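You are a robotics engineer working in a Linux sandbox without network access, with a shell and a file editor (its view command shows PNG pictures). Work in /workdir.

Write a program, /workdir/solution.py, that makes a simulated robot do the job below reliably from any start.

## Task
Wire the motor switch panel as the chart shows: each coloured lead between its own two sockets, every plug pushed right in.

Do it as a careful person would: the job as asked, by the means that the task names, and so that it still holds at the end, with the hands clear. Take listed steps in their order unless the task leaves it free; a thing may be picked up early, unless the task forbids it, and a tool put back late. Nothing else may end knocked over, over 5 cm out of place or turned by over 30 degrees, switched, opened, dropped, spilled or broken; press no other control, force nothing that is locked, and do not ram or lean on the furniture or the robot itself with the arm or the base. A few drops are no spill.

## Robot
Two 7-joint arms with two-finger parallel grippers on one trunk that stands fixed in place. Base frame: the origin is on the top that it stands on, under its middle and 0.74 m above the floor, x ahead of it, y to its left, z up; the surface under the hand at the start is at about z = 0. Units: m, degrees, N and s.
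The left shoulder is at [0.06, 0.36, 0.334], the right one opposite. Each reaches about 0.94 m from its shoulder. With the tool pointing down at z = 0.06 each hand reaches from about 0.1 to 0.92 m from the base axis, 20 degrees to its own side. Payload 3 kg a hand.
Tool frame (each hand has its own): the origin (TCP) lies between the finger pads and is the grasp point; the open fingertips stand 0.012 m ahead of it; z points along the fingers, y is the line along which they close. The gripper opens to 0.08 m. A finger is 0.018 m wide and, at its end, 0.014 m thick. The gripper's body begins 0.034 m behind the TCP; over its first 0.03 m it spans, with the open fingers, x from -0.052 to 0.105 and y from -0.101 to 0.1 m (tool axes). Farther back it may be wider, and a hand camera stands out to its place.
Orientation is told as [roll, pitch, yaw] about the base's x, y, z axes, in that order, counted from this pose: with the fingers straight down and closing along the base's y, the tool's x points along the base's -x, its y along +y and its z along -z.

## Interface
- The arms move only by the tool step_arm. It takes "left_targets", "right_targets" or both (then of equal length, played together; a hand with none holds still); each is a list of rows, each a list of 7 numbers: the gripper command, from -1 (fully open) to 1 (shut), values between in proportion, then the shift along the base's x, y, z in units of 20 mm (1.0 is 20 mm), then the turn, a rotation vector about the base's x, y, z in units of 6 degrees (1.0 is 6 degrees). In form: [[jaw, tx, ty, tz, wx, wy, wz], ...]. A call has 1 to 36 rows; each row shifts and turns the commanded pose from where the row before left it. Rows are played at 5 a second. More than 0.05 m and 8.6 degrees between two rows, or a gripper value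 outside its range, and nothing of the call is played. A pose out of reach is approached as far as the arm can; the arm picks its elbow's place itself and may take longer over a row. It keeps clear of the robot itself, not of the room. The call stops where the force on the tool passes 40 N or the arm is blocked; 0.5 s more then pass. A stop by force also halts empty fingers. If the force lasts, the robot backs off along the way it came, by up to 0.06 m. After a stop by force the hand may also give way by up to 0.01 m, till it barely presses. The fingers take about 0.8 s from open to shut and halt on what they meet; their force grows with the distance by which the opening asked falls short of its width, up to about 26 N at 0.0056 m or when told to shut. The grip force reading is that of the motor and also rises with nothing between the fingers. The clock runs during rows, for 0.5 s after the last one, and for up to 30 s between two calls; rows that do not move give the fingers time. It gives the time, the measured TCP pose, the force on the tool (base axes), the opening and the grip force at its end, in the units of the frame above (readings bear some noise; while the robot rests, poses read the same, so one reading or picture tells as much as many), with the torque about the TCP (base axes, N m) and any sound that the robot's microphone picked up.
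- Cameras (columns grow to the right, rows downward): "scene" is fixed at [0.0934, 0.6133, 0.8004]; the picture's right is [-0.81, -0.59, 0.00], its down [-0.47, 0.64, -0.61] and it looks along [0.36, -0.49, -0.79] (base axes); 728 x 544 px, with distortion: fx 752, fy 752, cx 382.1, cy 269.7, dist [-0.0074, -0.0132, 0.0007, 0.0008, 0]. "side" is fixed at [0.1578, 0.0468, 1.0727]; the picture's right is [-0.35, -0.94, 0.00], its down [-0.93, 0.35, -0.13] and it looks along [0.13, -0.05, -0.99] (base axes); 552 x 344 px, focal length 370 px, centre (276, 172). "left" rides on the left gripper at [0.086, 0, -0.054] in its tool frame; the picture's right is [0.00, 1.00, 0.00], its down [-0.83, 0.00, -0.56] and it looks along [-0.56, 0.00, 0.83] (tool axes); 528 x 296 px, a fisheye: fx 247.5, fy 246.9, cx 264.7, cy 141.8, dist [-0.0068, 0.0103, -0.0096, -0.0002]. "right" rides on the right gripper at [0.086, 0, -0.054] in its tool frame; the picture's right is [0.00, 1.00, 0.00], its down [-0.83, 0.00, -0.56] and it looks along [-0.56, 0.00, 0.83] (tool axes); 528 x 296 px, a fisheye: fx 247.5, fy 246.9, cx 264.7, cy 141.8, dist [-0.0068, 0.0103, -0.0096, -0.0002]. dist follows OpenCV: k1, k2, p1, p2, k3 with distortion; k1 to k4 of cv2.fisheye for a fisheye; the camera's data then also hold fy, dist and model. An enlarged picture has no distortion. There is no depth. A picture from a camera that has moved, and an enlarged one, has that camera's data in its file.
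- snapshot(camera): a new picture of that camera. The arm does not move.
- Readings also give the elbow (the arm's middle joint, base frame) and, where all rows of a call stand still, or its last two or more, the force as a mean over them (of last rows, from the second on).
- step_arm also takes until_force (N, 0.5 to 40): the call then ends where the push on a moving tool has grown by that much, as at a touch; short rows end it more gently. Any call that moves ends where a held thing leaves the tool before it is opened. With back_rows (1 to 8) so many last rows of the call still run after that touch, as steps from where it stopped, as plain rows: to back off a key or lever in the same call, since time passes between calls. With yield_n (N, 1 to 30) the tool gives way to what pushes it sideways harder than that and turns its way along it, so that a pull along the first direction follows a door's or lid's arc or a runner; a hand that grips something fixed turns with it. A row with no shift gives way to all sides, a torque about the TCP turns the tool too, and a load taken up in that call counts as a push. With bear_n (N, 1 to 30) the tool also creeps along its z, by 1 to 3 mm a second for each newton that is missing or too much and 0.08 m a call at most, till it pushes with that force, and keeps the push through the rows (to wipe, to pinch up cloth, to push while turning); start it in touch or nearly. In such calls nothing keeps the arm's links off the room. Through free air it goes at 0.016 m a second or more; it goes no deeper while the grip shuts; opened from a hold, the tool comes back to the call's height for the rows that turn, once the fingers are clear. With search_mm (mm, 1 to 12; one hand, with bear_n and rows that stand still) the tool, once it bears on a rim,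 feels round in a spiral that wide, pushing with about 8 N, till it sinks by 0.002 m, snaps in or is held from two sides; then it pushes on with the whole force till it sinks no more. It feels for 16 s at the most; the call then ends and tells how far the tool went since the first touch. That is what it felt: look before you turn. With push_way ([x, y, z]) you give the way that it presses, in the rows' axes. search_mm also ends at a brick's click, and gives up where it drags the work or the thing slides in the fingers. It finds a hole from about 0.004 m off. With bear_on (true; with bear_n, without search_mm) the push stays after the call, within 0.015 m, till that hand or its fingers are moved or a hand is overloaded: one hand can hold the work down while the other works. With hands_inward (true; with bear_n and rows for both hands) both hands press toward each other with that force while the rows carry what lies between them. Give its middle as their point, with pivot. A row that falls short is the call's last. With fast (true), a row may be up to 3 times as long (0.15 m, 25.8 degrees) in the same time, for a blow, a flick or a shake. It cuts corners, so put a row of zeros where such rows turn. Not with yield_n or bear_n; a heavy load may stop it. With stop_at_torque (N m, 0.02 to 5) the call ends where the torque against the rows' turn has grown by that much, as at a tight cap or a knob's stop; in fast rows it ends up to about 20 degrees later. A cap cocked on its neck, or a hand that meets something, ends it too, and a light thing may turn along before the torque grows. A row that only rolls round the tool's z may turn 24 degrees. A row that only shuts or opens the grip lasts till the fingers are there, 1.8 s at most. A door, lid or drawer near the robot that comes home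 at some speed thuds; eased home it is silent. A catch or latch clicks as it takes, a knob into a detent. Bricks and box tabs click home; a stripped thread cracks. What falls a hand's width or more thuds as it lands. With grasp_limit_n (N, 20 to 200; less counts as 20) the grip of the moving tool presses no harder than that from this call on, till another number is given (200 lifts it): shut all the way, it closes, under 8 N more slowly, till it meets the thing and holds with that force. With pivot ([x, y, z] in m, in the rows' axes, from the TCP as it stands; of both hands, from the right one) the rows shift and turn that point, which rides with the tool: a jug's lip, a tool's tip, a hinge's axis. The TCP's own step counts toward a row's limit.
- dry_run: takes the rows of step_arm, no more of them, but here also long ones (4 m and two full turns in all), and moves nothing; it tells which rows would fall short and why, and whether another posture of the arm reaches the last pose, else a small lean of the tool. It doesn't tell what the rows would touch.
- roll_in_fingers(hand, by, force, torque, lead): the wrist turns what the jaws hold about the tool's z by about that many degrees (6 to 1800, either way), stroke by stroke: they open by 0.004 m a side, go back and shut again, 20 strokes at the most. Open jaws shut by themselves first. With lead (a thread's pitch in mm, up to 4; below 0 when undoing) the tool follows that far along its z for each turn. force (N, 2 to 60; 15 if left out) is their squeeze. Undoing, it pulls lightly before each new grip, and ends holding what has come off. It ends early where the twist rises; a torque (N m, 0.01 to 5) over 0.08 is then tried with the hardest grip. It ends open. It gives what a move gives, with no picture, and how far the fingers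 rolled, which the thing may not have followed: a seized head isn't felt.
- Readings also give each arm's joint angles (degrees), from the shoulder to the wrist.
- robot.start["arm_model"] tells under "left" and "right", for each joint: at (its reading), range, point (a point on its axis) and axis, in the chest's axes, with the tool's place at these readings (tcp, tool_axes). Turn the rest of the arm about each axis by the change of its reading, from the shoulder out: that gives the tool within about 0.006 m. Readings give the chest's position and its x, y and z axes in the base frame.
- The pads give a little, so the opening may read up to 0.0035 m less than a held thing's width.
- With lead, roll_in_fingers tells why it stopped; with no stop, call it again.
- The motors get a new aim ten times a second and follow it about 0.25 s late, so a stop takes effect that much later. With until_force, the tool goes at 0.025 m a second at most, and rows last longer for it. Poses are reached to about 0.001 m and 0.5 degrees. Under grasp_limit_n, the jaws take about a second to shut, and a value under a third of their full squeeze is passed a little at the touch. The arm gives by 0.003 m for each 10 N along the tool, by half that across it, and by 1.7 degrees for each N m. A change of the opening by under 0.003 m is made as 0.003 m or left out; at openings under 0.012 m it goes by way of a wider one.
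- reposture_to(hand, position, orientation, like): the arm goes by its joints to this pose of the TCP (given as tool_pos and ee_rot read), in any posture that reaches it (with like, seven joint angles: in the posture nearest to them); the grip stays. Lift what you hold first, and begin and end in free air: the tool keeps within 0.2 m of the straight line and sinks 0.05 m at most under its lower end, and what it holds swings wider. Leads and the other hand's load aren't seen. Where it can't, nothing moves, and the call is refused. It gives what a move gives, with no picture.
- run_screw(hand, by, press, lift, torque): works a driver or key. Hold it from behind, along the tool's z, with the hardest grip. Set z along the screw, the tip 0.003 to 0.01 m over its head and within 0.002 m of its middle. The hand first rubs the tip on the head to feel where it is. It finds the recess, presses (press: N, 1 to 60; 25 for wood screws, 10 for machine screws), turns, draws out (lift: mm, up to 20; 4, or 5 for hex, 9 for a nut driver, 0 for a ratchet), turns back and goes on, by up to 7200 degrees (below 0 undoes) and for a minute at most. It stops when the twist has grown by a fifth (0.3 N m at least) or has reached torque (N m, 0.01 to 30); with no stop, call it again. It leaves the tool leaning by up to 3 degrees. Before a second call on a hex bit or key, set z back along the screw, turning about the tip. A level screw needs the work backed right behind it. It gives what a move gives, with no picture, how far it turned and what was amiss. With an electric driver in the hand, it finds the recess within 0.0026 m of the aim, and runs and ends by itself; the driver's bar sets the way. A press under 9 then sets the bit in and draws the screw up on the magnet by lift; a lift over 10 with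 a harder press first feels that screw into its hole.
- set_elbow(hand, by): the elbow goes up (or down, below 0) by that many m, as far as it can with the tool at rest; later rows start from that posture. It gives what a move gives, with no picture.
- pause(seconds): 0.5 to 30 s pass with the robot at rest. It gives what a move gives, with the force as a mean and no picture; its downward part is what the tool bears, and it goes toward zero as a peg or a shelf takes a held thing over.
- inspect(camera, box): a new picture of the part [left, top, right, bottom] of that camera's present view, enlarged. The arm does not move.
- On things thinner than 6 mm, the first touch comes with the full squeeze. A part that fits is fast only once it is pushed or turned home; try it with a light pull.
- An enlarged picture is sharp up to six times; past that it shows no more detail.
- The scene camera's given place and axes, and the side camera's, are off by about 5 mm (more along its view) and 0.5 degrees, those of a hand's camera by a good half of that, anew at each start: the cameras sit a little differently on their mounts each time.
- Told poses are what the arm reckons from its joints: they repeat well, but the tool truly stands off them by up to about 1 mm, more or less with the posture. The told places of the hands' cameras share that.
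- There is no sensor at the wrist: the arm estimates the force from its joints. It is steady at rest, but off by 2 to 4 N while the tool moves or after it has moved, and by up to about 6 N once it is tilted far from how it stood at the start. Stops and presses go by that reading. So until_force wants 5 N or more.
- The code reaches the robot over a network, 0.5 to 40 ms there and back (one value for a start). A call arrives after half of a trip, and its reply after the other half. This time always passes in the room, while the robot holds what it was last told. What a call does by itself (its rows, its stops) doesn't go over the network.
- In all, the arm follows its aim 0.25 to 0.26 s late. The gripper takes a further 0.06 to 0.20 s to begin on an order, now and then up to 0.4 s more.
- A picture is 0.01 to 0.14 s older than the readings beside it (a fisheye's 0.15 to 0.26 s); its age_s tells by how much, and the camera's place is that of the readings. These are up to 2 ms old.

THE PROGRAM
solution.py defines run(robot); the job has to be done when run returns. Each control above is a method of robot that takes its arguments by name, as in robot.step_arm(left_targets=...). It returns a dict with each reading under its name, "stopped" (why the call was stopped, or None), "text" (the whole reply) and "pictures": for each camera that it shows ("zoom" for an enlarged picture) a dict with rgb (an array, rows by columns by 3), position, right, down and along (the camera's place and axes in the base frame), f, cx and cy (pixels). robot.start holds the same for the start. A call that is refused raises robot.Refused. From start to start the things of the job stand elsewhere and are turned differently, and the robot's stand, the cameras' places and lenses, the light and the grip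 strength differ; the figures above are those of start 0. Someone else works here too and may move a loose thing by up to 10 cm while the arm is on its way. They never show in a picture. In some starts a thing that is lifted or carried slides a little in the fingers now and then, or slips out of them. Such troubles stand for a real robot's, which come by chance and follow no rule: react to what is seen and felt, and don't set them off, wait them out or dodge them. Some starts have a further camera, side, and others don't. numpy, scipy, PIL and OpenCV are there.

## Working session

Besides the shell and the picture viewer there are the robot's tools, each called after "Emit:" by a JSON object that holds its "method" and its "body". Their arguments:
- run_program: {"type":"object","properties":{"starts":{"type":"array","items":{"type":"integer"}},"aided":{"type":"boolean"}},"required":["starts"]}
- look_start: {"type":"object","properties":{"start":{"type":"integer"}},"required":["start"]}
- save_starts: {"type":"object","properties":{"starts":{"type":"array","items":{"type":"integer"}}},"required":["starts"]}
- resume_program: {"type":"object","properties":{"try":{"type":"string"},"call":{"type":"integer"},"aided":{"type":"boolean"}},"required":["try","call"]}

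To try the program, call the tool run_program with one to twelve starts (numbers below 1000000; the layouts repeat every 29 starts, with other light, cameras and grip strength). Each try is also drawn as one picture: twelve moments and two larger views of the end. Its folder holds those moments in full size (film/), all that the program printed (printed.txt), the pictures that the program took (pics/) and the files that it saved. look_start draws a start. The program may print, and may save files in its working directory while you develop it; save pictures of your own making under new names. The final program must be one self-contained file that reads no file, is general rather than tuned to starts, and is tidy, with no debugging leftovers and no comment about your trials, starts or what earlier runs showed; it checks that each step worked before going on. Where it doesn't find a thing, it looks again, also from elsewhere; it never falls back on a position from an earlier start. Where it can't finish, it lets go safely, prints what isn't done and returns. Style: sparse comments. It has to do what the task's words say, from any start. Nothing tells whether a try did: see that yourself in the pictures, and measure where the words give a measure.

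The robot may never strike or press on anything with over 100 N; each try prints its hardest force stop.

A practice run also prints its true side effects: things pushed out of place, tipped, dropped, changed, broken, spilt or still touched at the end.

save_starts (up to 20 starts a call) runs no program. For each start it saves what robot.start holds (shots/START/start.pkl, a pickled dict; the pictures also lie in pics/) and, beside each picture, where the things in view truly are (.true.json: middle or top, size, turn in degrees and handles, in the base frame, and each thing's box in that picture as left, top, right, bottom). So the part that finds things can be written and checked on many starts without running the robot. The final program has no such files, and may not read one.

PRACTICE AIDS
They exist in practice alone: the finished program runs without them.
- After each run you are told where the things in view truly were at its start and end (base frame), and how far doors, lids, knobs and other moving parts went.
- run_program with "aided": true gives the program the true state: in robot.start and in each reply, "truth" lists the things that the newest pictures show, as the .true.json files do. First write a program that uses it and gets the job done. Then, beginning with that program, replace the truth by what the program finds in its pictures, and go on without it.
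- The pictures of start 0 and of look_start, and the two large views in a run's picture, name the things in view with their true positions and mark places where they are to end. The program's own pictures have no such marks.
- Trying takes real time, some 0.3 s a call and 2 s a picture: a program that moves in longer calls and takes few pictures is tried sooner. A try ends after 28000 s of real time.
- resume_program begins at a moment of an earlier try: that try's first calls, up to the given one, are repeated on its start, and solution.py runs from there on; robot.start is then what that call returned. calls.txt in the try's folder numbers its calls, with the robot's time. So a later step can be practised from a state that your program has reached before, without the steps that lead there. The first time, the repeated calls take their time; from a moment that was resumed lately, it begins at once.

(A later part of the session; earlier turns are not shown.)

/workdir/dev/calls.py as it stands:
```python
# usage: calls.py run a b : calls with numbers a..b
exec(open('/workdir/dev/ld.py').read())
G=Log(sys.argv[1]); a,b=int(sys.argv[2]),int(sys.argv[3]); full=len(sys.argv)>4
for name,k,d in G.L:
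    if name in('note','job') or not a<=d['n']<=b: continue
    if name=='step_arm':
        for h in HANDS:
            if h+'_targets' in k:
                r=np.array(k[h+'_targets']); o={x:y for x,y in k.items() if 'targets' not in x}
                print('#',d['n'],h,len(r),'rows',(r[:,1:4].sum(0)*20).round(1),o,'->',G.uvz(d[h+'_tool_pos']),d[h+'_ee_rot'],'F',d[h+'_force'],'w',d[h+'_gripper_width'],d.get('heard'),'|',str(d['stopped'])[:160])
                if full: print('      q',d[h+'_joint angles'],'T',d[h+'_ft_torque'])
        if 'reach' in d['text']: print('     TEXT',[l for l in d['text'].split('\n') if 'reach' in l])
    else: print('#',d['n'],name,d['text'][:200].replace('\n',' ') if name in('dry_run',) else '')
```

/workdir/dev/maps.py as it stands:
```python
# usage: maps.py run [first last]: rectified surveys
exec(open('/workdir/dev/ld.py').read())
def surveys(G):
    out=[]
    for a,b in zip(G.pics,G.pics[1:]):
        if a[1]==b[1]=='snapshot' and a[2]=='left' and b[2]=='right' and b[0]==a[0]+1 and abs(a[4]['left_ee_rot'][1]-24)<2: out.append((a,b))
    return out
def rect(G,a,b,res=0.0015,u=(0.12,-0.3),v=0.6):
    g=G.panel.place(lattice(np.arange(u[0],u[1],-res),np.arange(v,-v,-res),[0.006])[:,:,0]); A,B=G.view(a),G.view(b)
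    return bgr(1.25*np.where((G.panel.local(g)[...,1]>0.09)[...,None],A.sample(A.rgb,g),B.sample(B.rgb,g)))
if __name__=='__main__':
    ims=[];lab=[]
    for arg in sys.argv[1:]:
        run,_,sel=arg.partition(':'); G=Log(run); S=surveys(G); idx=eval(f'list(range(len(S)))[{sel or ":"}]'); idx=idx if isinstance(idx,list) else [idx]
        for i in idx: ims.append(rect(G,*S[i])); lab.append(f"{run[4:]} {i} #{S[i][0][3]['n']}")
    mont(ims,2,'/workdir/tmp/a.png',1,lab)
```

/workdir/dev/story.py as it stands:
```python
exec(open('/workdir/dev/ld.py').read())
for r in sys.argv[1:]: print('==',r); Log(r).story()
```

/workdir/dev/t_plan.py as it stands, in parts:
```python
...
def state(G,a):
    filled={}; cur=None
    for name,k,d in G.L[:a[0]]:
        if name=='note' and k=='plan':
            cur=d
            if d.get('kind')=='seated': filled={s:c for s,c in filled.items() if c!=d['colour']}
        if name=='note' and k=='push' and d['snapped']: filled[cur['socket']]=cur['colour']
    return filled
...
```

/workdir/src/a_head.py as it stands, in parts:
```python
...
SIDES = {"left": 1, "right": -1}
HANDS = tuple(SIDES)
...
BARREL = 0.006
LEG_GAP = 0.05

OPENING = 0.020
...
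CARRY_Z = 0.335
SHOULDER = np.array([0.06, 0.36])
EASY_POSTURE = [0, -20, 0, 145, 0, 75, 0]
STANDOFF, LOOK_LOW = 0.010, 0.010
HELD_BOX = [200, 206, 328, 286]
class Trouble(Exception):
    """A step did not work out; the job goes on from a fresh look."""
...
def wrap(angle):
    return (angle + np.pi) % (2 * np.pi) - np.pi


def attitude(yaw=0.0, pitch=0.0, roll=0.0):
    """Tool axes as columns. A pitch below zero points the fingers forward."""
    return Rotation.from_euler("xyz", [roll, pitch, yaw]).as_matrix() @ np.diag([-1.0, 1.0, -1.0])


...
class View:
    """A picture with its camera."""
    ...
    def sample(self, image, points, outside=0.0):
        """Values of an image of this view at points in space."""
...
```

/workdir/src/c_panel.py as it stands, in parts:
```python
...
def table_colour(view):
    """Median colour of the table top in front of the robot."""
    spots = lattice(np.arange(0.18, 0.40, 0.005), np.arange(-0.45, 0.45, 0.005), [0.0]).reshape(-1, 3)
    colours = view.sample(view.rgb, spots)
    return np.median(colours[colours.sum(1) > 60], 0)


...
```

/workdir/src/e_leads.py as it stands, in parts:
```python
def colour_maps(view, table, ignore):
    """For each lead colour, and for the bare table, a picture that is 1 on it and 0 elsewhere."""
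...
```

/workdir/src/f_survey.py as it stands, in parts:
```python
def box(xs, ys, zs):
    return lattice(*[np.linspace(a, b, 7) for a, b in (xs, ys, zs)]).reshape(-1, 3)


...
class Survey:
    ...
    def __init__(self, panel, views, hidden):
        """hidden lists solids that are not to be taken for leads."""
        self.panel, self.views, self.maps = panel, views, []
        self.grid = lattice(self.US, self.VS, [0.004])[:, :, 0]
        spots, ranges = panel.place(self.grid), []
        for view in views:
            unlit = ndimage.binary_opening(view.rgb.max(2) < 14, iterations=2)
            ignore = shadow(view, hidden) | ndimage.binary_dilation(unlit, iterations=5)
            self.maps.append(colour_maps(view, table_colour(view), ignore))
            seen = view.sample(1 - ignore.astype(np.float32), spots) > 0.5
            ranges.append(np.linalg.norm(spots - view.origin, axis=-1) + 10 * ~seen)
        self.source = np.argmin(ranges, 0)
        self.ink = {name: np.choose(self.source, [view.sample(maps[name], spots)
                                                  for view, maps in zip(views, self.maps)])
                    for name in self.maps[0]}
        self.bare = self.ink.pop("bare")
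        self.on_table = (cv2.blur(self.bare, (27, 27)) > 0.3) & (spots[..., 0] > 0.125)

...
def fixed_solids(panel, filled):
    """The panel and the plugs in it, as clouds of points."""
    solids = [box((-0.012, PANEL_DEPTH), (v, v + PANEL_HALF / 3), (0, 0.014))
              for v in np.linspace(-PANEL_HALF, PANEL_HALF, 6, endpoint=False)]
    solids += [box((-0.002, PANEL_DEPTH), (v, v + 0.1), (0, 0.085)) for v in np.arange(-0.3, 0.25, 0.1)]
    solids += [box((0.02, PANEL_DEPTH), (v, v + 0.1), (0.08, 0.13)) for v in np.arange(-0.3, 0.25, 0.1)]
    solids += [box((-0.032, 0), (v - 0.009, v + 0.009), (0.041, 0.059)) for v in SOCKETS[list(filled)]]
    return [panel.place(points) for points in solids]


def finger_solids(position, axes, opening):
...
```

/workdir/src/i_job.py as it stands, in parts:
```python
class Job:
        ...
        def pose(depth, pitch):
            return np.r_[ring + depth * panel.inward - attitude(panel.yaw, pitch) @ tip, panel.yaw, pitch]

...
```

```bash
cd /workdir && python3 dev/maps.py 015_start0:8: && python3 dev/lay.py 015_start0 015_start1 015_start24 015_start4 015_start7
```

```text
0 9 yel plug None side 1 p 0.0 u -49.0 hang ( -73,  -8, 98 y 157 t 5) laid ( -58,  54,  6 y   4 t90) end ( -58,  54,  6 y   5 t90)
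0 25 gre plug None side -1 p 0.0 u -49.0 hang ( -66,  26, 99 y 151 t 7) laid ( -64,  54,  6 y   6 t90) end ( -63,  54,  6 y   7 t90)
0 76 yel plug 6 side 1 p 0.0 u -45.0 hang ( -36,  68,105 y 145 t20) laid ( -54,  40,  6 y  -6 t89) end ( -48,  64,  6 y  20 t88)
0 114 whi plug 3 side -1 p 0.0 u -45.0 hang None laid None end None
0 153 red plug 0 side 1 p 0.0 u -45.0 hang ( -64,  -6,102 y 153 t 6) laid ( -56,  58,  6 y   8 t90) end ( -42,  73,  6 y  24 t90)
0 191 bla plug 10 side 1 p -0.25 u -47.0 hang ( -89,  18,101 y 157 t 4) laid ( -51,  59,  6 y   6 t90) end ( -43,  77,  6 y  12 t90)
0 226 bla plug 10 side 1 p -0.25 u -47.0 hang (-103,  44,105 y-171 t 4) laid ( -47, -23,  6 y  17 t90) end ( -25, -40,  6 y   6 t90)
0 264 gre plug 11 side -1 p -0.25 u -47.0 hang ( -63,  28, 98 y 154 t 7) laid ( -61,  62,  6 y  12 t90) end ( -46,  80,  6 y  26 t90)
0 308 gre seat 11 side -1 p -0.25 u -47.0 hang ( -85,  12, 95 y 167 t 4) laid ( -49,  44,  6 y  -5 t90) end ( -27,  64,  6 y   7 t90)
1 9 yel plug None side 1 p 0.0 u -49.0 hang ( -78,  -4, 96 y 161 t 4) laid ( -55,  17,  6 y -22 t90) end ( -52,  19,  6 y -17 t90)
1 25 gre plug None side 1 p 0.0 u 11.0 hang ( -16, -10,101 y 158 t 5) laid (   0,  44,  6 y   1 t90) end (   2,  43,  6 y   2 t90)
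1 92 yel cabl None side 1 p 0.0 u 11.0 hang (  29,  48,132 y  94 t 9) laid (  47,  52,  6 y  -5 t90) end (  50,  52,  6 y  -4 t90)
1 107 yel plug 5 side -1 p 0.0 u -45.0 hang ( -50,  67,104 y 150 t21) laid ( -73,  31,  7 y -11 t85) end ( -73,  31,  7 y -11 t85)
1 145 whi plug 4 side 1 p 0.0 u -45.0 hang None laid None end None
1 165 whi seat 4 side 1 p 0.0 u -45.0 hang None laid None end None
1 204 red plug 0 side 1 p 0.0 u -45.0 hang ( -64,   5,102 y 152 t 4) laid ( -60,  57,  6 y  10 t90) end ( -44,  74,  6 y  25 t90)
1 249 bla plug 8 side -1 p 0.0 u -45.0 hang ( -51,   6, 99 y 152 t 8) laid ( -57,  61,  6 y  12 t90) end ( -44,  75,  6 y  26 t90)
1 287 gre plug 11 side -1 p -0.25 u -47.0 hang ( -56, -28, 95 y 174 t14) laid ( -58,  59,  6 y   3 t87) end ( -44,  71,  6 y  15 t88)
1 322 gre plug 11 side -1 p -0.25 u -47.0 hang ( -86,  47,100 y 170 t 9) laid ( -52,  48,  6 y  -7 t89) end ( -33,  61,  6 y   6 t89)
1 357 gre plug 11 side -1 p -0.25 u -47.0 hang ( -92,  44,105 y 170 t 8) laid (-235,  68,  6 y 115 t88) end (-232,  70,  6 y 129 t89)
1 377 gre seat 11 side -1 p -0.25 u -47.0 hang ( -90,  30, 96 y 179 t 7) laid ( -52,  49,  6 y  -7 t89) end ( -34,  65,  6 y   7 t89)
24 9 yel plug None side -1 p 0.0 u 11.0 hang ( -37,  54,107 y 150 t14) laid (   4,  38,  6 y  -7 t90) end (   4,  38,  6 y  -6 t90)
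24 25 gre plug None side 1 p -0.13 u -50.0 hang ( -63, -12,109 y 171 t25) laid ( -67,  36,  6 y  -9 t90) end ( -63,  43,  6 y  -4 t90)
24 76 yel plug 6 side 1 p 0.0 u -45.0 hang ( -58,  75,107 y 150 t19) laid ( -39,  34,  8 y  -8 t77) end ( -24,  44,  8 y   0 t79)
24 96 yel seat 6 side 1 p 0.0 u -45.0 hang ( -86,  25, 99 y 162 t 3) laid ( -64,  52,  7 y   8 t84) end ( -52,  69,  7 y  21 t86)
24 135 whi plug 3 side -1 p 0.0 u -45.0 hang None laid None end None
24 184 whi seat 3 side -1 p 0.0 u -45.0 hang None laid None end None
24 217 whi seat 3 side -1 p 0.0 u -45.0 hang None laid None end None
24 238 whi seat 3 side -1 p 0.0 u -45.0 hang None laid None end None
24 283 red plug 0 side 1 p 0.0 u -45.0 hang ( -72,  -7,103 y 154 t 5) laid ( -57,  56,  6 y   6 t90) end ( -37,  66,  6 y  23 t90)
24 321 bla plug 8 side -1 p 0.2 u -43.0 hang ( -58,  15, 97 y 148 t 7) laid ( -57,  53,  6 y   7 t90) end ( -38,  70,  6 y  22 t90)
24 360 gre plug 11 side -1 p -0.25 u -47.0 hang ( -44,  25,104 y 132 t23) laid ( -42,  72,  8 y  16 t76) end ( -22,  84,  8 y  28 t76)
24 381 gre seat 11 side -1 p -0.25 u -47.0 hang ( -14,  54,102 y 132 t15) laid ( -48,  88,  8 y  27 t77) end ( -32, 102,  8 y  40 t77)
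24 402 gre seat 11 side -1 p -0.25 u -47.0 hang ( -54,  29,101 y 145 t21) laid ( -42,  80,  8 y  20 t77) end ( -24,  92,  8 y  31 t77)
24 422 gre seat 11 side -1 p -0.25 u -47.0 hang ( -67,  14,102 y 152 t26) laid ( -50,  97,  8 y  31 t77) end ( -36, 110,  8 y  45 t77)
24 444 gre seat 11 side -1 p -0.25 u -47.0 hang ( -69,  30,102 y 152 t21) laid ( -46,  83,  8 y  22 t77) end ( -26,  98,  8 y  36 t77)
24 472 gre seat 11 side -1 p -0.25 u -47.0 hang ( -64,   5,102 y 152 t27) laid ( -52, 100,  8 y  34 t77) end ( -40, 114,  8 y  48 t77)
24 517 gre seat 11 side -1 p -0.25 u -47.0 hang ( -48,  16,100 y 148 t24) laid ( -48,  92,  8 y  28 t77) end ( -33, 108,  8 y  42 t77)
24 536 gre seat 11 side -1 p -0.25 u -47.0 hang ( -65,   3,101 y 156 t27) laid ( -52, 107,  8 y  36 t77) end ( -42, 118,  8 y  50 t77)
4 9 red plug None side -1 p 0.0 u -49.0 hang ( -65,  31,106 y 145 t 7) laid (-146, 114,  6 y  67 t90) end (-145, 114,  6 y  67 t90)
4 25 yel plug None side -1 p 0.0 u -49.0 hang ( -69,  71,108 y 143 t18) laid ( -57,  33,  6 y  -9 t90) end ( -56,  32,  6 y  -8 t90)
4 40 gre plug None side 1 p -0.25 u 69.0 hang (  44,  54,104 y 144 t12) laid ( -31, 120,  6 y  69 t90) end ( -30, 119,  6 y  69 t90)
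4 93 yel plug 6 side 1 p 0.0 u -45.0 hang ( -67,  74,107 y 156 t18) laid ( -43,  36,  7 y  -9 t80) end ( -25,  51,  7 y   2 t78)
4 113 yel seat 6 side 1 p 0.0 u -45.0 hang ( -88,  26, 98 y 169 t 4) laid ( -48,  48,  7 y  -6 t83) end ( -34,  66,  7 y  11 t84)
4 152 whi plug 4 side 1 p 0.0 u -45.0 hang None laid None end None
4 190 bla plug 8 side -1 p 0.0 u -45.0 hang ( -84,  58,108 y 147 t15) laid ( -48,  41,  6 y  -2 t90) end ( -24,  57,  6 y  11 t90)
4 235 red plug 0 side -1 p 0.0 u -45.0 hang ( -61,  73,113 y 140 t19) laid ( -55,  46,  6 y   4 t90) end ( -37,  64,  6 y  18 t90)
7 9 red plug None side 1 p 0.0 u -49.0 hang ( -71, -11,103 y 156 t 6) laid ( -64,  52,  6 y   7 t90) end ( -64,  51,  6 y   7 t90)
7 25 yel plug None side 1 p 0.0 u -49.0 hang ( -60, -13, 95 y 154 t 9) laid ( -59,  56,  6 y   3 t90) end ( -59,  56,  6 y   3 t90)
7 40 gre plug None side 1 p 0.0 u 71.0 hang (  48, -11, 90 y 177 t 5) laid (  55,  74,  6 y  12 t90) end (  55,  74,  6 y  12 t90)
7 92 yel plug 6 side 1 p 0.0 u -45.0 hang ( -58, -13, 95 y 175 t 6) laid ( -50,  70,  7 y  10 t86) end ( -46,  84,  6 y  24 t88)
7 130 whi plug 3 side -1 p 0.0 u -45.0 hang None laid None end None
7 169 bla plug 8 side -1 p -0.13 u -46.0 hang ( -48,  -5, 96 y 151 t10) laid ( -62,  74,  6 y  16 t90) end ( -54,  98,  6 y  34 t90)
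7 284 red plug 0 side 1 p 0.0 u -45.0 hang ( -65,  46,104 y 153 t11) laid ( -54,  49,  6 y   2 t90) end ( -35,  68,  6 y  18 t90)
7 311 red seat 0 side 1 p 0.0 u -45.0 hang ( -90,  14,101 y 169 t 6) laid ( -73,  80,  6 y  23 t90) end ( -65,  95,  6 y  37 t90)
7 360 gre plug 9 side 1 p -0.25 u -47.0 hang ( -60,  67,104 y 150 t16) laid (-270,  44,  6 y 140 t90) end (-257,  47,  6 y 153 t90)
```

View /workdir/tmp/a.png

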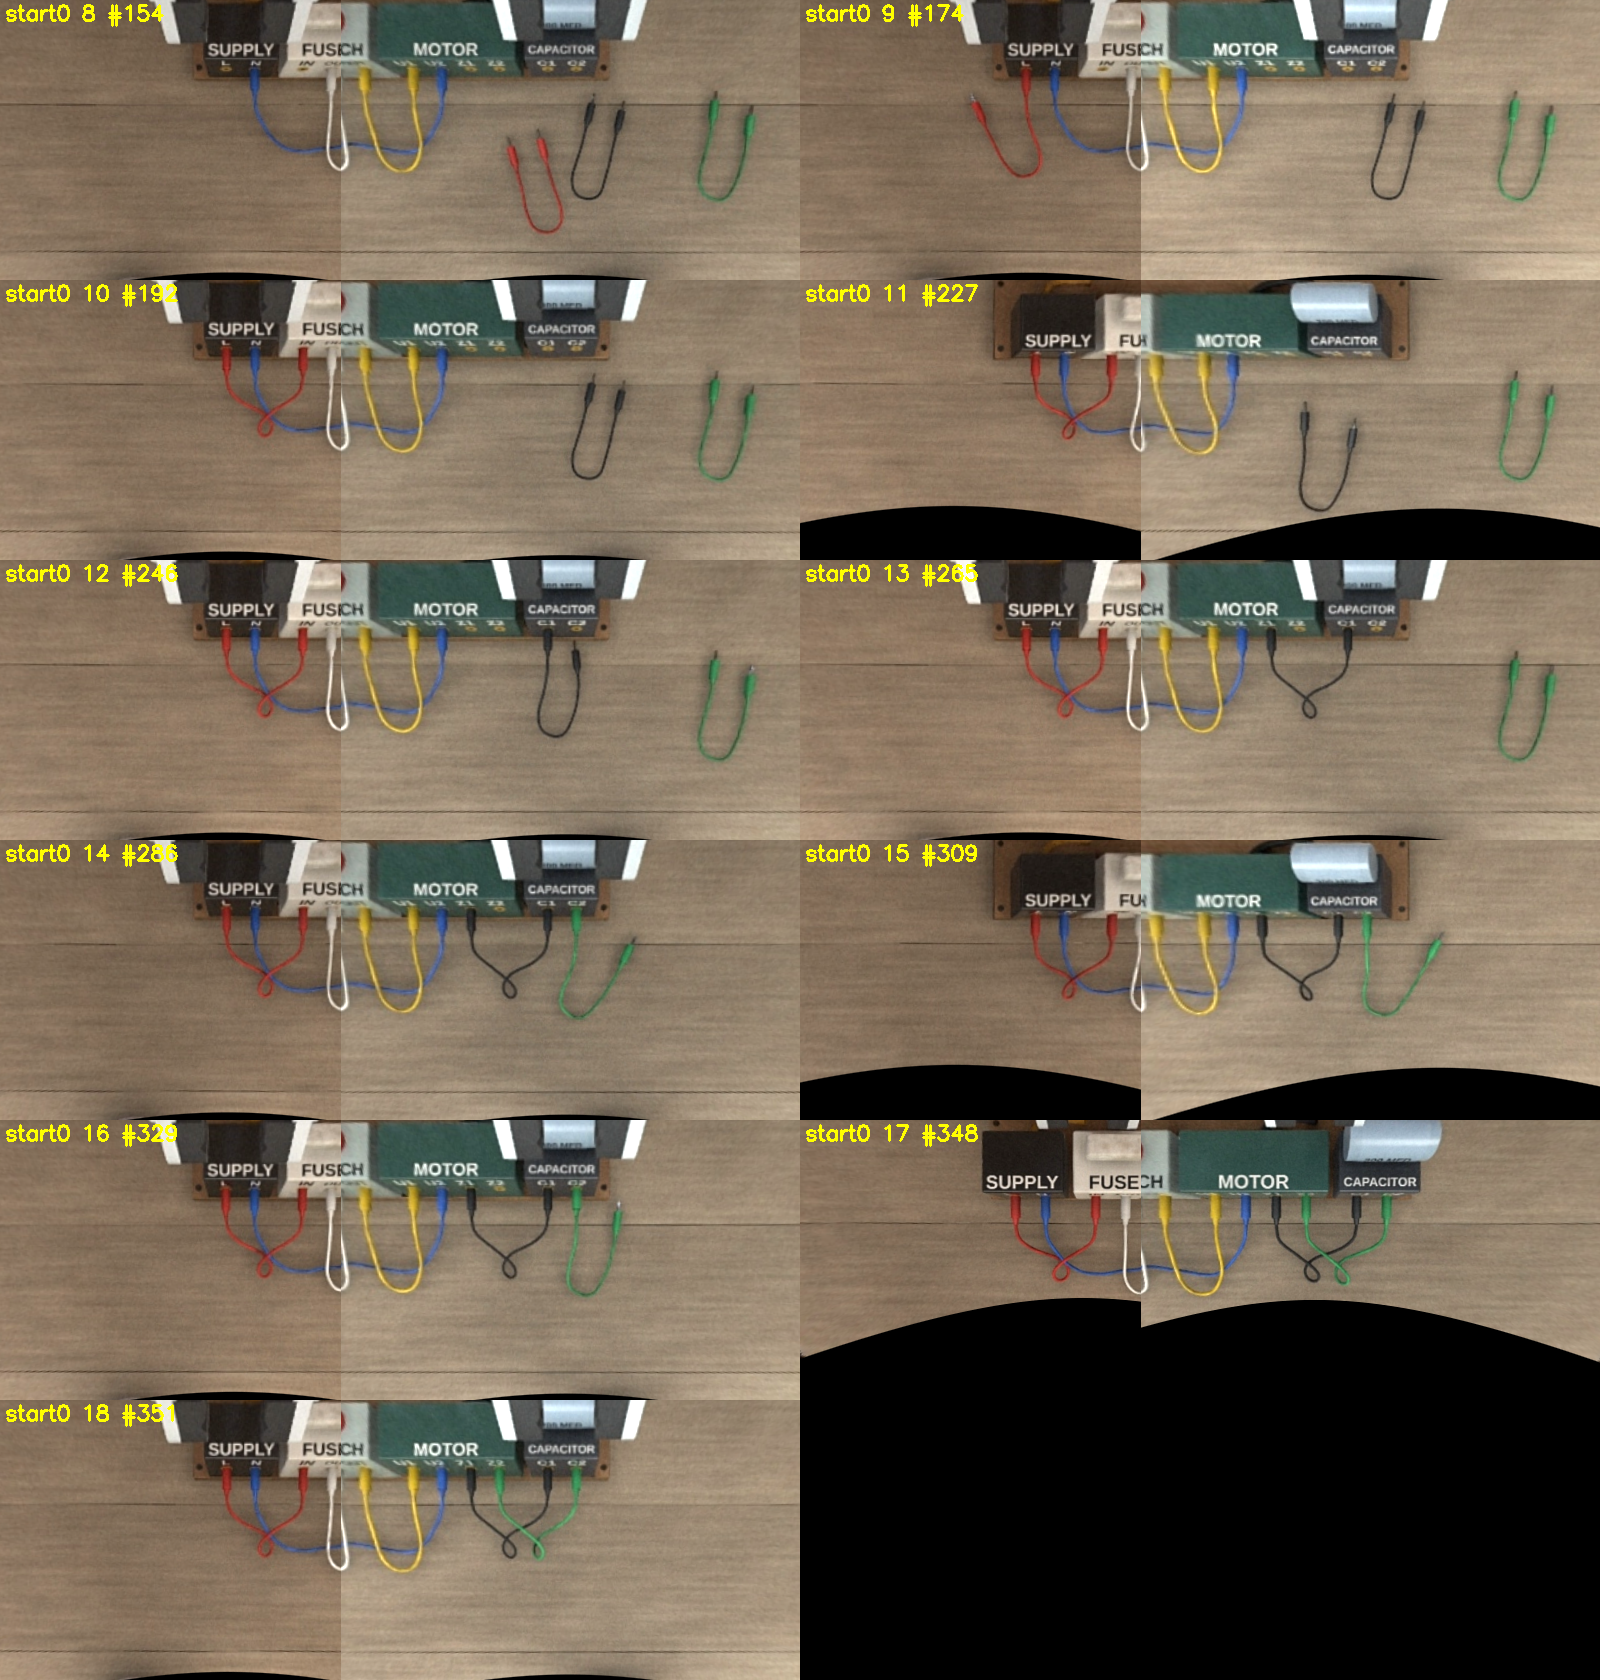

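```bash
cd /workdir && cp -r src src_015 && python3 - <<'EOF'
import re
p='src/a_head.py'; s=open(p).read()
s=s.replace("LEG_GAP = 0.05\n","LEG_GAP = 0.066\n")
s=s.replace("SHOULDER = np.array([0.06, 0.36])","SHOULDER = np.array([0.06, 0.36, 0.334])\nSTIFFNESS = 2100")
s=s.replace("STANDOFF, LOOK_LOW = 0.010, 0.010","STANDOFF = 0.010")
open(p,'w').write(s)

p='src/f_survey.py'; s=open(p).read()
s=s.replace("""            self.maps.append(colour_maps(view, table_colour(view), ignore))
            seen = view.sample(1 - ignore.astype(np.float32), spots) > 0.5
""","""            seen = view.sample(1 - ignore.astype(np.float32), spots) > 0.5
            table = np.median(view.sample(view.rgb, spots[seen & (spots[..., 0] > 0.16)]), 0)
            self.maps.append(colour_maps(view, table, ignore))
""")
s=s.replace("box((-0.032, 0), (v - 0.009","box((-0.04, 0), (v - 0.009")
open(p,'w').write(s)
EOF
cat > src/g_arms.py <<'EOF'
def stretch(hand, poses):
    """Distances from the shoulder to the wrist."""
    yaw, pitch = poses[..., 3], poses[..., 4]
    tool = -np.stack([np.sin(pitch) * np.cos(yaw), np.sin(pitch) * np.sin(yaw), np.cos(pitch)], -1)
    arm = poses[..., :3] - 0.207 * tool - SHOULDER * [1, SIDES[hand], 1]
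    return np.hypot((arm * tool).sum(-1), np.linalg.norm(np.cross(arm, tool), axis=-1) - 0.088)


def strain(hand, path):
    """Zero in the middle of the arm's reach, 3 at its limits, infinite past them."""
    poses = np.linspace(path[:-1], path[1:], 5)
    spans = stretch(hand, poses)
    excess = max(0.0, (0.28 - spans.min()) / 0.055, (spans.max() - 0.65) / 0.05)
    twist = np.maximum(0.42 - spans, 0) * (3 + 14 * np.maximum(np.abs(poses[..., 3]) - 0.5, 0))
    return 2 * excess ** 2 + twist.max() if excess < 1.25 else np.inf


def eased(hand, pose):
    """The pose, leant just enough to be well within the arm's reach."""
    leant = pose + np.outer(np.outer(np.arange(0, 0.41, 0.05), [1, -1]), [0, 0, 0, 0, 1])
    leant = leant[np.abs(leant[:, 4]) <= max(0.36, abs(pose[4]))]
    return leant[np.argmin(np.maximum(np.abs(stretch(hand, leant) - 0.47), 0.22))]


class Arms:
    """Moves the hands through poses (x, y, z, yaw, pitch) and takes their pictures."""

    def __init__(self, robot):
        self.robot, self.state, self.sounds = robot, robot.start, set()
        self.opening = dict.fromkeys(HANDS, 0.08)
        self.mount = dict.fromkeys(HANDS, np.zeros((2, 3)))
        self.aim, self.aim_axes = dict.fromkeys(HANDS, np.zeros(5)), {}
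        for hand in HANDS:
            self.take_up(hand)

    def frame(self, hand):
        roll, pitch, yaw = np.radians(self.state[hand + "_ee_rot"])
        return np.array(self.state[hand + "_tool_pos"]), attitude(yaw, pitch, roll)

    def width(self, hand):
        return self.state[hand + "_gripper_width"]

    def force(self, hand):
        return np.array(self.state[hand + "_force"])

    def lag(self, hand):
        """From where the hand is to where it is aimed."""
        return self.aim[hand][:3] - self.frame(hand)[0]

    def shifted(self, hand, shift):
        return self.aim[hand] + np.r_[shift, 0, 0]

    def take_up(self, hand):
        """Makes the measured pose the one that the next rows start from."""
        position, self.aim_axes[hand] = self.frame(hand)
        _, pitch, yaw = np.radians(self.state[hand + "_ee_rot"])
        self.aim[hand] = np.r_[position, self.aim[hand][3] + wrap(yaw - self.aim[hand][3]), pitch]

    def rows(self, paths, step, turn, settle=0):
        tracks = {}
        for hand, path in paths.items():
            poses, jaw = [self.aim[hand]], 1 - self.opening[hand] / 0.04
            for goal in path:
                change = goal - poses[-1]
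                count = int(max(np.linalg.norm(change[:3]) / step, np.linalg.norm(change[3:]) / turn)) + 1
                poses += list(np.linspace(poses[-1], goal, count + 1)[1:])
            axes = [self.aim_axes[hand]] + [attitude(*pose[3:]) for pose in poses[1:]]
            spins = [Rotation.from_matrix(b @ a.T).as_rotvec(degrees=True) for a, b in zip(axes, axes[1:])]
            tracks[hand] = [np.r_[jaw, shift[:3] / 0.02, spin / 6].tolist()
                            for shift, spin in zip(np.diff(poses, axis=0), spins)], [jaw] + [0.0] * 6
        length = max(len(track) for track, _ in tracks.values()) + settle
        return {hand + "_targets": track + [rest] * (length - len(track)) for hand, (track, rest) in tracks.items()}

    def can_reach(self, paths):
        try:
            return "every row is in reach" in self.robot.dry_run(**self.rows(paths, 0.2, 1.0))["text"]
        except self.robot.Refused:
            return False

    def order(self, control, **arguments):
        """Calls a control that moves the arms; returns why it was refused or cut short, or None."""
        try:
            self.state = control(**arguments)
        except self.robot.Refused as refusal:
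            return str(refusal)
        self.sounds.update(sound for sound in ("snap", "pop") if sound in str(self.state.get("heard")))
        return self.state["stopped"] or ("out of reach" if "out of reach" in self.state["text"] else None)

    def play(self, paths, step=0.045, settle=0, **options):
        """Returns why the motion was stopped, or None."""
        rows = self.rows(paths, step, 0.11, settle)
        for first in range(0, max(map(len, rows.values())), 36):
            part = {key: track[first:first + 36] for key, track in rows.items()}
            stopped = self.order(self.robot.step_arm, **part, **options)
            if stopped:
                for hand in paths:
                    self.take_up(hand)
                return stopped
        for hand, path in paths.items():
            if len(path):
                self.aim[hand], self.aim_axes[hand] = path[-1], attitude(*path[-1][3:])
        return None

    def move(self, paths, **options):
        """A motion that is to meet nothing on its way."""
        stopped = self.play(paths, **options)
        astray = {hand: path[-1:] for hand, path in paths.items()
                  if np.linalg.norm(self.lag(hand)) > 0.004 and np.linalg.norm(self.force(hand)) < 9}
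        for hand in astray:
            self.take_up(hand)
        if astray:
            stopped = self.play(astray, settle=2)
        if stopped:
            raise Trouble(f"a motion was stopped: {stopped}")
        if max(np.linalg.norm(self.lag(hand)) for hand in paths) > 0.008:
            raise Trouble("a hand fell short")

    def is_twisted(self, hand):
        joints = self.state[hand + "_joint angles"]
        return max(abs(joints[2]), abs(joints[4])) > 45

    def reposture(self, hand, pose):
        """Goes to the pose in an easy posture; only in free air."""
        self.order(self.robot.reposture_to, hand=hand, position=pose[:3].tolist(),
                   orientation=np.degrees([0, pose[4], wrap(pose[3])]).tolist(), like=EASY_POSTURE)
        self.aim[hand] = pose
        self.take_up(hand)

    def grip(self, hand, opening):
        self.opening[hand] = opening
        self.play({hand: []}, settle=1)

    def view(self, hand, box=None):
        if box is None:
            picture = self.robot.snapshot(camera=hand)["pictures"][hand]
        else:
            picture = self.robot.inspect(camera=hand, box=box)["pictures"]["zoom"]
        return View(picture, *self.mount[hand] @ self.frame(hand)[1].T)

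    def fingers(self, hand):
        return finger_solids(*self.frame(hand), self.width(hand))


EOF
python3 dev/calls.py 015_start0 104 114; grep -n "3 mm\|short" runs/015_start7/printed.txt | head; python3 dev/story.py 015_start7 | cut -c1-150 | tail -48
```

```text
# 104 right 1 rows [0. 0. 0.] {} -> [-56.7  16.3  15.5] [0.1, -7.4, 2.6] F [-0.2, 0.4, 0.7] w 0.0104 None | None
# 105 right 9 rows [11.2  2.3 32.8] {} -> [-45.8  18.4  47.5] [0.1, -7.2, -0.1] F [-1.4, -0.4, 0.4] w 0.0104 None | None
# 106 inspect 
# 107 right 3 rows [ 5.2  0.1 12.5] {} -> [-41.   18.5  60.2] [0.1, -7.2, -0.2] F [-0.9, -0.2, -1.4] w 0.0104 None | None
# 108 right 1 rows [-0.   0.7  0.7] {} -> [-40.5  19.1  61.2] [0.1, -7.2, -0.2] F [-0.9, -0.3, -1.1] w 0.0104 None | None
# 109 right 5 rows [15.1  0.   0. ] {'until_force': 13} -> [-26.5  19.   60.6] [0.3, -7.5, -0.1] F [-4.1, -0.2, -1.3] w 0.0104 None | None
# 110 right 5 rows [14.9  0.   0. ] {'until_force': 36} -> [-18.4  19.2  59.7] [0.0, -7.2, 0.1] F [-22.2, -2.1, 2.0] w 0.0104 snap | None
# 111 right 3 rows [-8.5 -0.   0. ] {} -> [-18.5  19.2  59.5] [0.4, -7.5, -0.1] F [-1.2, 0.4, -3.6] w 0.0104 None | None
# 112 right 1 rows [0. 0. 0.] {} -> [-18.7  18.9  61. ] [0.4, -7.5, 0.0] F [-1.4, 0.4, -0.8] w 0.0202 None | None
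# 113 right 2 rows [ 0.  0. 35.] {} -> [-19.4  19.   96.1] [0.3, -7.5, -0.1] F [-0.8, -0.5, -1.4] w 0.0202 None | None
# 114 left 12 rows [  38.4 -430.5  -35. ] {} -> [-69.4 250.7 299.4] [0.0, 24.0, 0.1] F [0.6, 0.5, 0.2] w 0.0205 None | None
# 114 right 12 rows [ -50.2 -269.9  203.7] {} -> [ -70.2 -250.8  299.3] [0.0, 24.1, 0.0] F [0.5, 0.4, -1.1] w 0.0202 None | None
       push 9.0 False F [-1.3, 1.3, 0.2] w 0.0099
       push 13.7 False F [-0.9, 0.9, -0.1] w 0.0101
       push 22.5 False F [-25.9, 3.3, -8.9] w 0.0101
     #252 fit d=[ 0.2  0.8 -0.3] rise -5.6 q 0.67 ring [ 1.2 -0.9] 0.34 err [11.21  0.85 -5.22] tilt 135 yaw 17
       enter 11.6  F [-0.7, 0.5, -0.9] w 0.0101
       push 21.6 False F [-10.8, 3.0, -1.6] w 0.0101
       push 22.0 False F [-19.7, 5.6, -2.1] w 0.0101
       push 26.1 False F [-19.8, 4.2, -3.4] w 0.0103
     # 260 trouble {'text': 'the black plug did not go home'}
#269 t=393 black -> 10 left plug [ -96.  -228.7    6. ] -18 pitch -0.25 goal [ -47. -223.   49.] plug side 1 cost 5.0
     #276 fit d=[ 0.3  0.3 -0.6] rise -0.9 q 0.74 ring [ 1. -1.] 0.54 err [-1.06  0.09 -0.14] tilt 90 yaw 0
       enter 8.7  F [-2.5, 1.7, -3.2] w 0.0104
       push 16.2 True F [-22.1, 8.4, 2.6] w 0.0104
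#287 t=416 red -> 0 left plug [-41.7 499.4   6. ] 8 pitch 0.0 goal [-45. 261.  47.] plug side 1 cost 1.6
     #296 fit d=[ 1.7  0.4 -0.3] rise -1.4 q 0.91 ring [0.8 0.2] 0.19 err [ 1.11  0.96 -1.13] tilt 88 yaw 0
       enter 9.6  F [-5.7, -0.7, -2.3] w 0.0104
       push 19.7 True F [-22.8, 0.0, 4.0] w 0.0104
#308 t=447 red -> 2 left plug [-36.7 327.7   6. ] 17 pitch -0.13 goal [-46. 159.  48.] plug side -1 cost 4.8
     # 310 trouble {'text': 'there is no room for the hand at the red lead'}
#314 t=456 red -> 0 left plug [-10. 261.  50.] 0 pitch 0.0 goal [-45. 261.  47.] seated side 1 cost 9.6
     # 319 STOP/heard None pop
     #323 fit d=[ 0.4  0.4 -0.3] rise -0.8 q 0.80 ring [1.1 0.4] 0.25 err [-2.4   0.44  0.88] tilt 90 yaw 0
       enter 9.9  F [-4.2, 1.7, -1.1] w 0.0099
       push 16.8 True F [3.4, 0.5, -0.4] w 0.0098
#333 t=484 red -> 2 left plug [-67.3 354.7   6. ] 39 pitch 0.0 goal [-45. 159.  47.] plug side -1 cost 3.6
     #340 fit d=[5.  0.4 0. ] rise 1.9 q 0.88 ring [0.7 0. ] 0.30 err [-0.4   0.57 -0.7 ] tilt 92 yaw 0
       enter 7.8  F [-5.9, 1.3, -1.5] w 0.0101
       push 18.3 True F [-22.9, 1.2, 3.2] w 0.0101
#351 t=508 green -> 11 left plug [ 53.  630.7   6. ] 15 pitch -0.25 goal [ -47. -261.   49.] plug side -1 cost 2.5
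     # 353 trouble {'text': 'the green lead is no longer where it was'}
#357 t=517 green -> 11 left plug [ 52.6 631.7   6. ] 16 pitch -0.25 goal [ -47. -261.   49.] plug side -1 cost 6.5
     # 359 trouble {'text': 'the green lead is no longer where it was'}
#363 t=524 green -> 9 left plug [ 73.3 556.7   6. ] 3 pitch -0.25 goal [ -47. -159.   49.] plug side 1 cost 7.5
     #372 fit d=[ 1.7  0.3 -0.3] rise -0.7 q 0.68 ring [ 0.8 -0.3] 0.56 err [ 1.39  0.53 -0.81] tilt 89 yaw 0
       enter 11.1  F [-3.0, 1.9, 0.8] w 0.0104
       push 18.8 True F [-19.4, 4.9, 2.7] w 0.0104
#385 t=557 green -> 11 right plug [-258.  -114.7    6. ] 153 pitch -0.25 goal [ -47. -261.   49.] plug side -1 cost 1.0
     #393 fit d=[ 1.2  0.  -0.1] rise -4.1 q 0.74 ring [ 1.3 -0.8] 0.49 err [-1.49  0.64 -0.  ] tilt 90 yaw 1
       enter 7.2  F [6.0, -2.1, -1.6] w 0.0101
       push 9.7 False F [-2.2, -0.4, -1.3] w 0.0101
       push 12.3 False F [-4.4, -1.0, -0.6] w 0.0101
       push 13.2 False F [-3.7, -2.4, -2.0] w 0.0101
     #401 fit d=[ 1.2 -0.1 -0.1] rise -5.5 q 0.69 ring [ 1.4 -0.4] 0.45 err [ 1.91  0.72 -0.09] tilt 90 yaw 0
       enter 5.0  F [-0.8, -1.4, -4.2] w 0.0101
     # 405 STOP/heard stopped in row 5 (right hand): it sank and bears again, or is held from two sides; the com None
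       search 12.5  F [-0.8, -3.2, -2.9] w 0.0101
       push 16.5 False F [-0.8, -2.1, -2.3] w 0.0101
       push 17.3 True F [-0.9, -0.3, -2.8] w 0.0101
```

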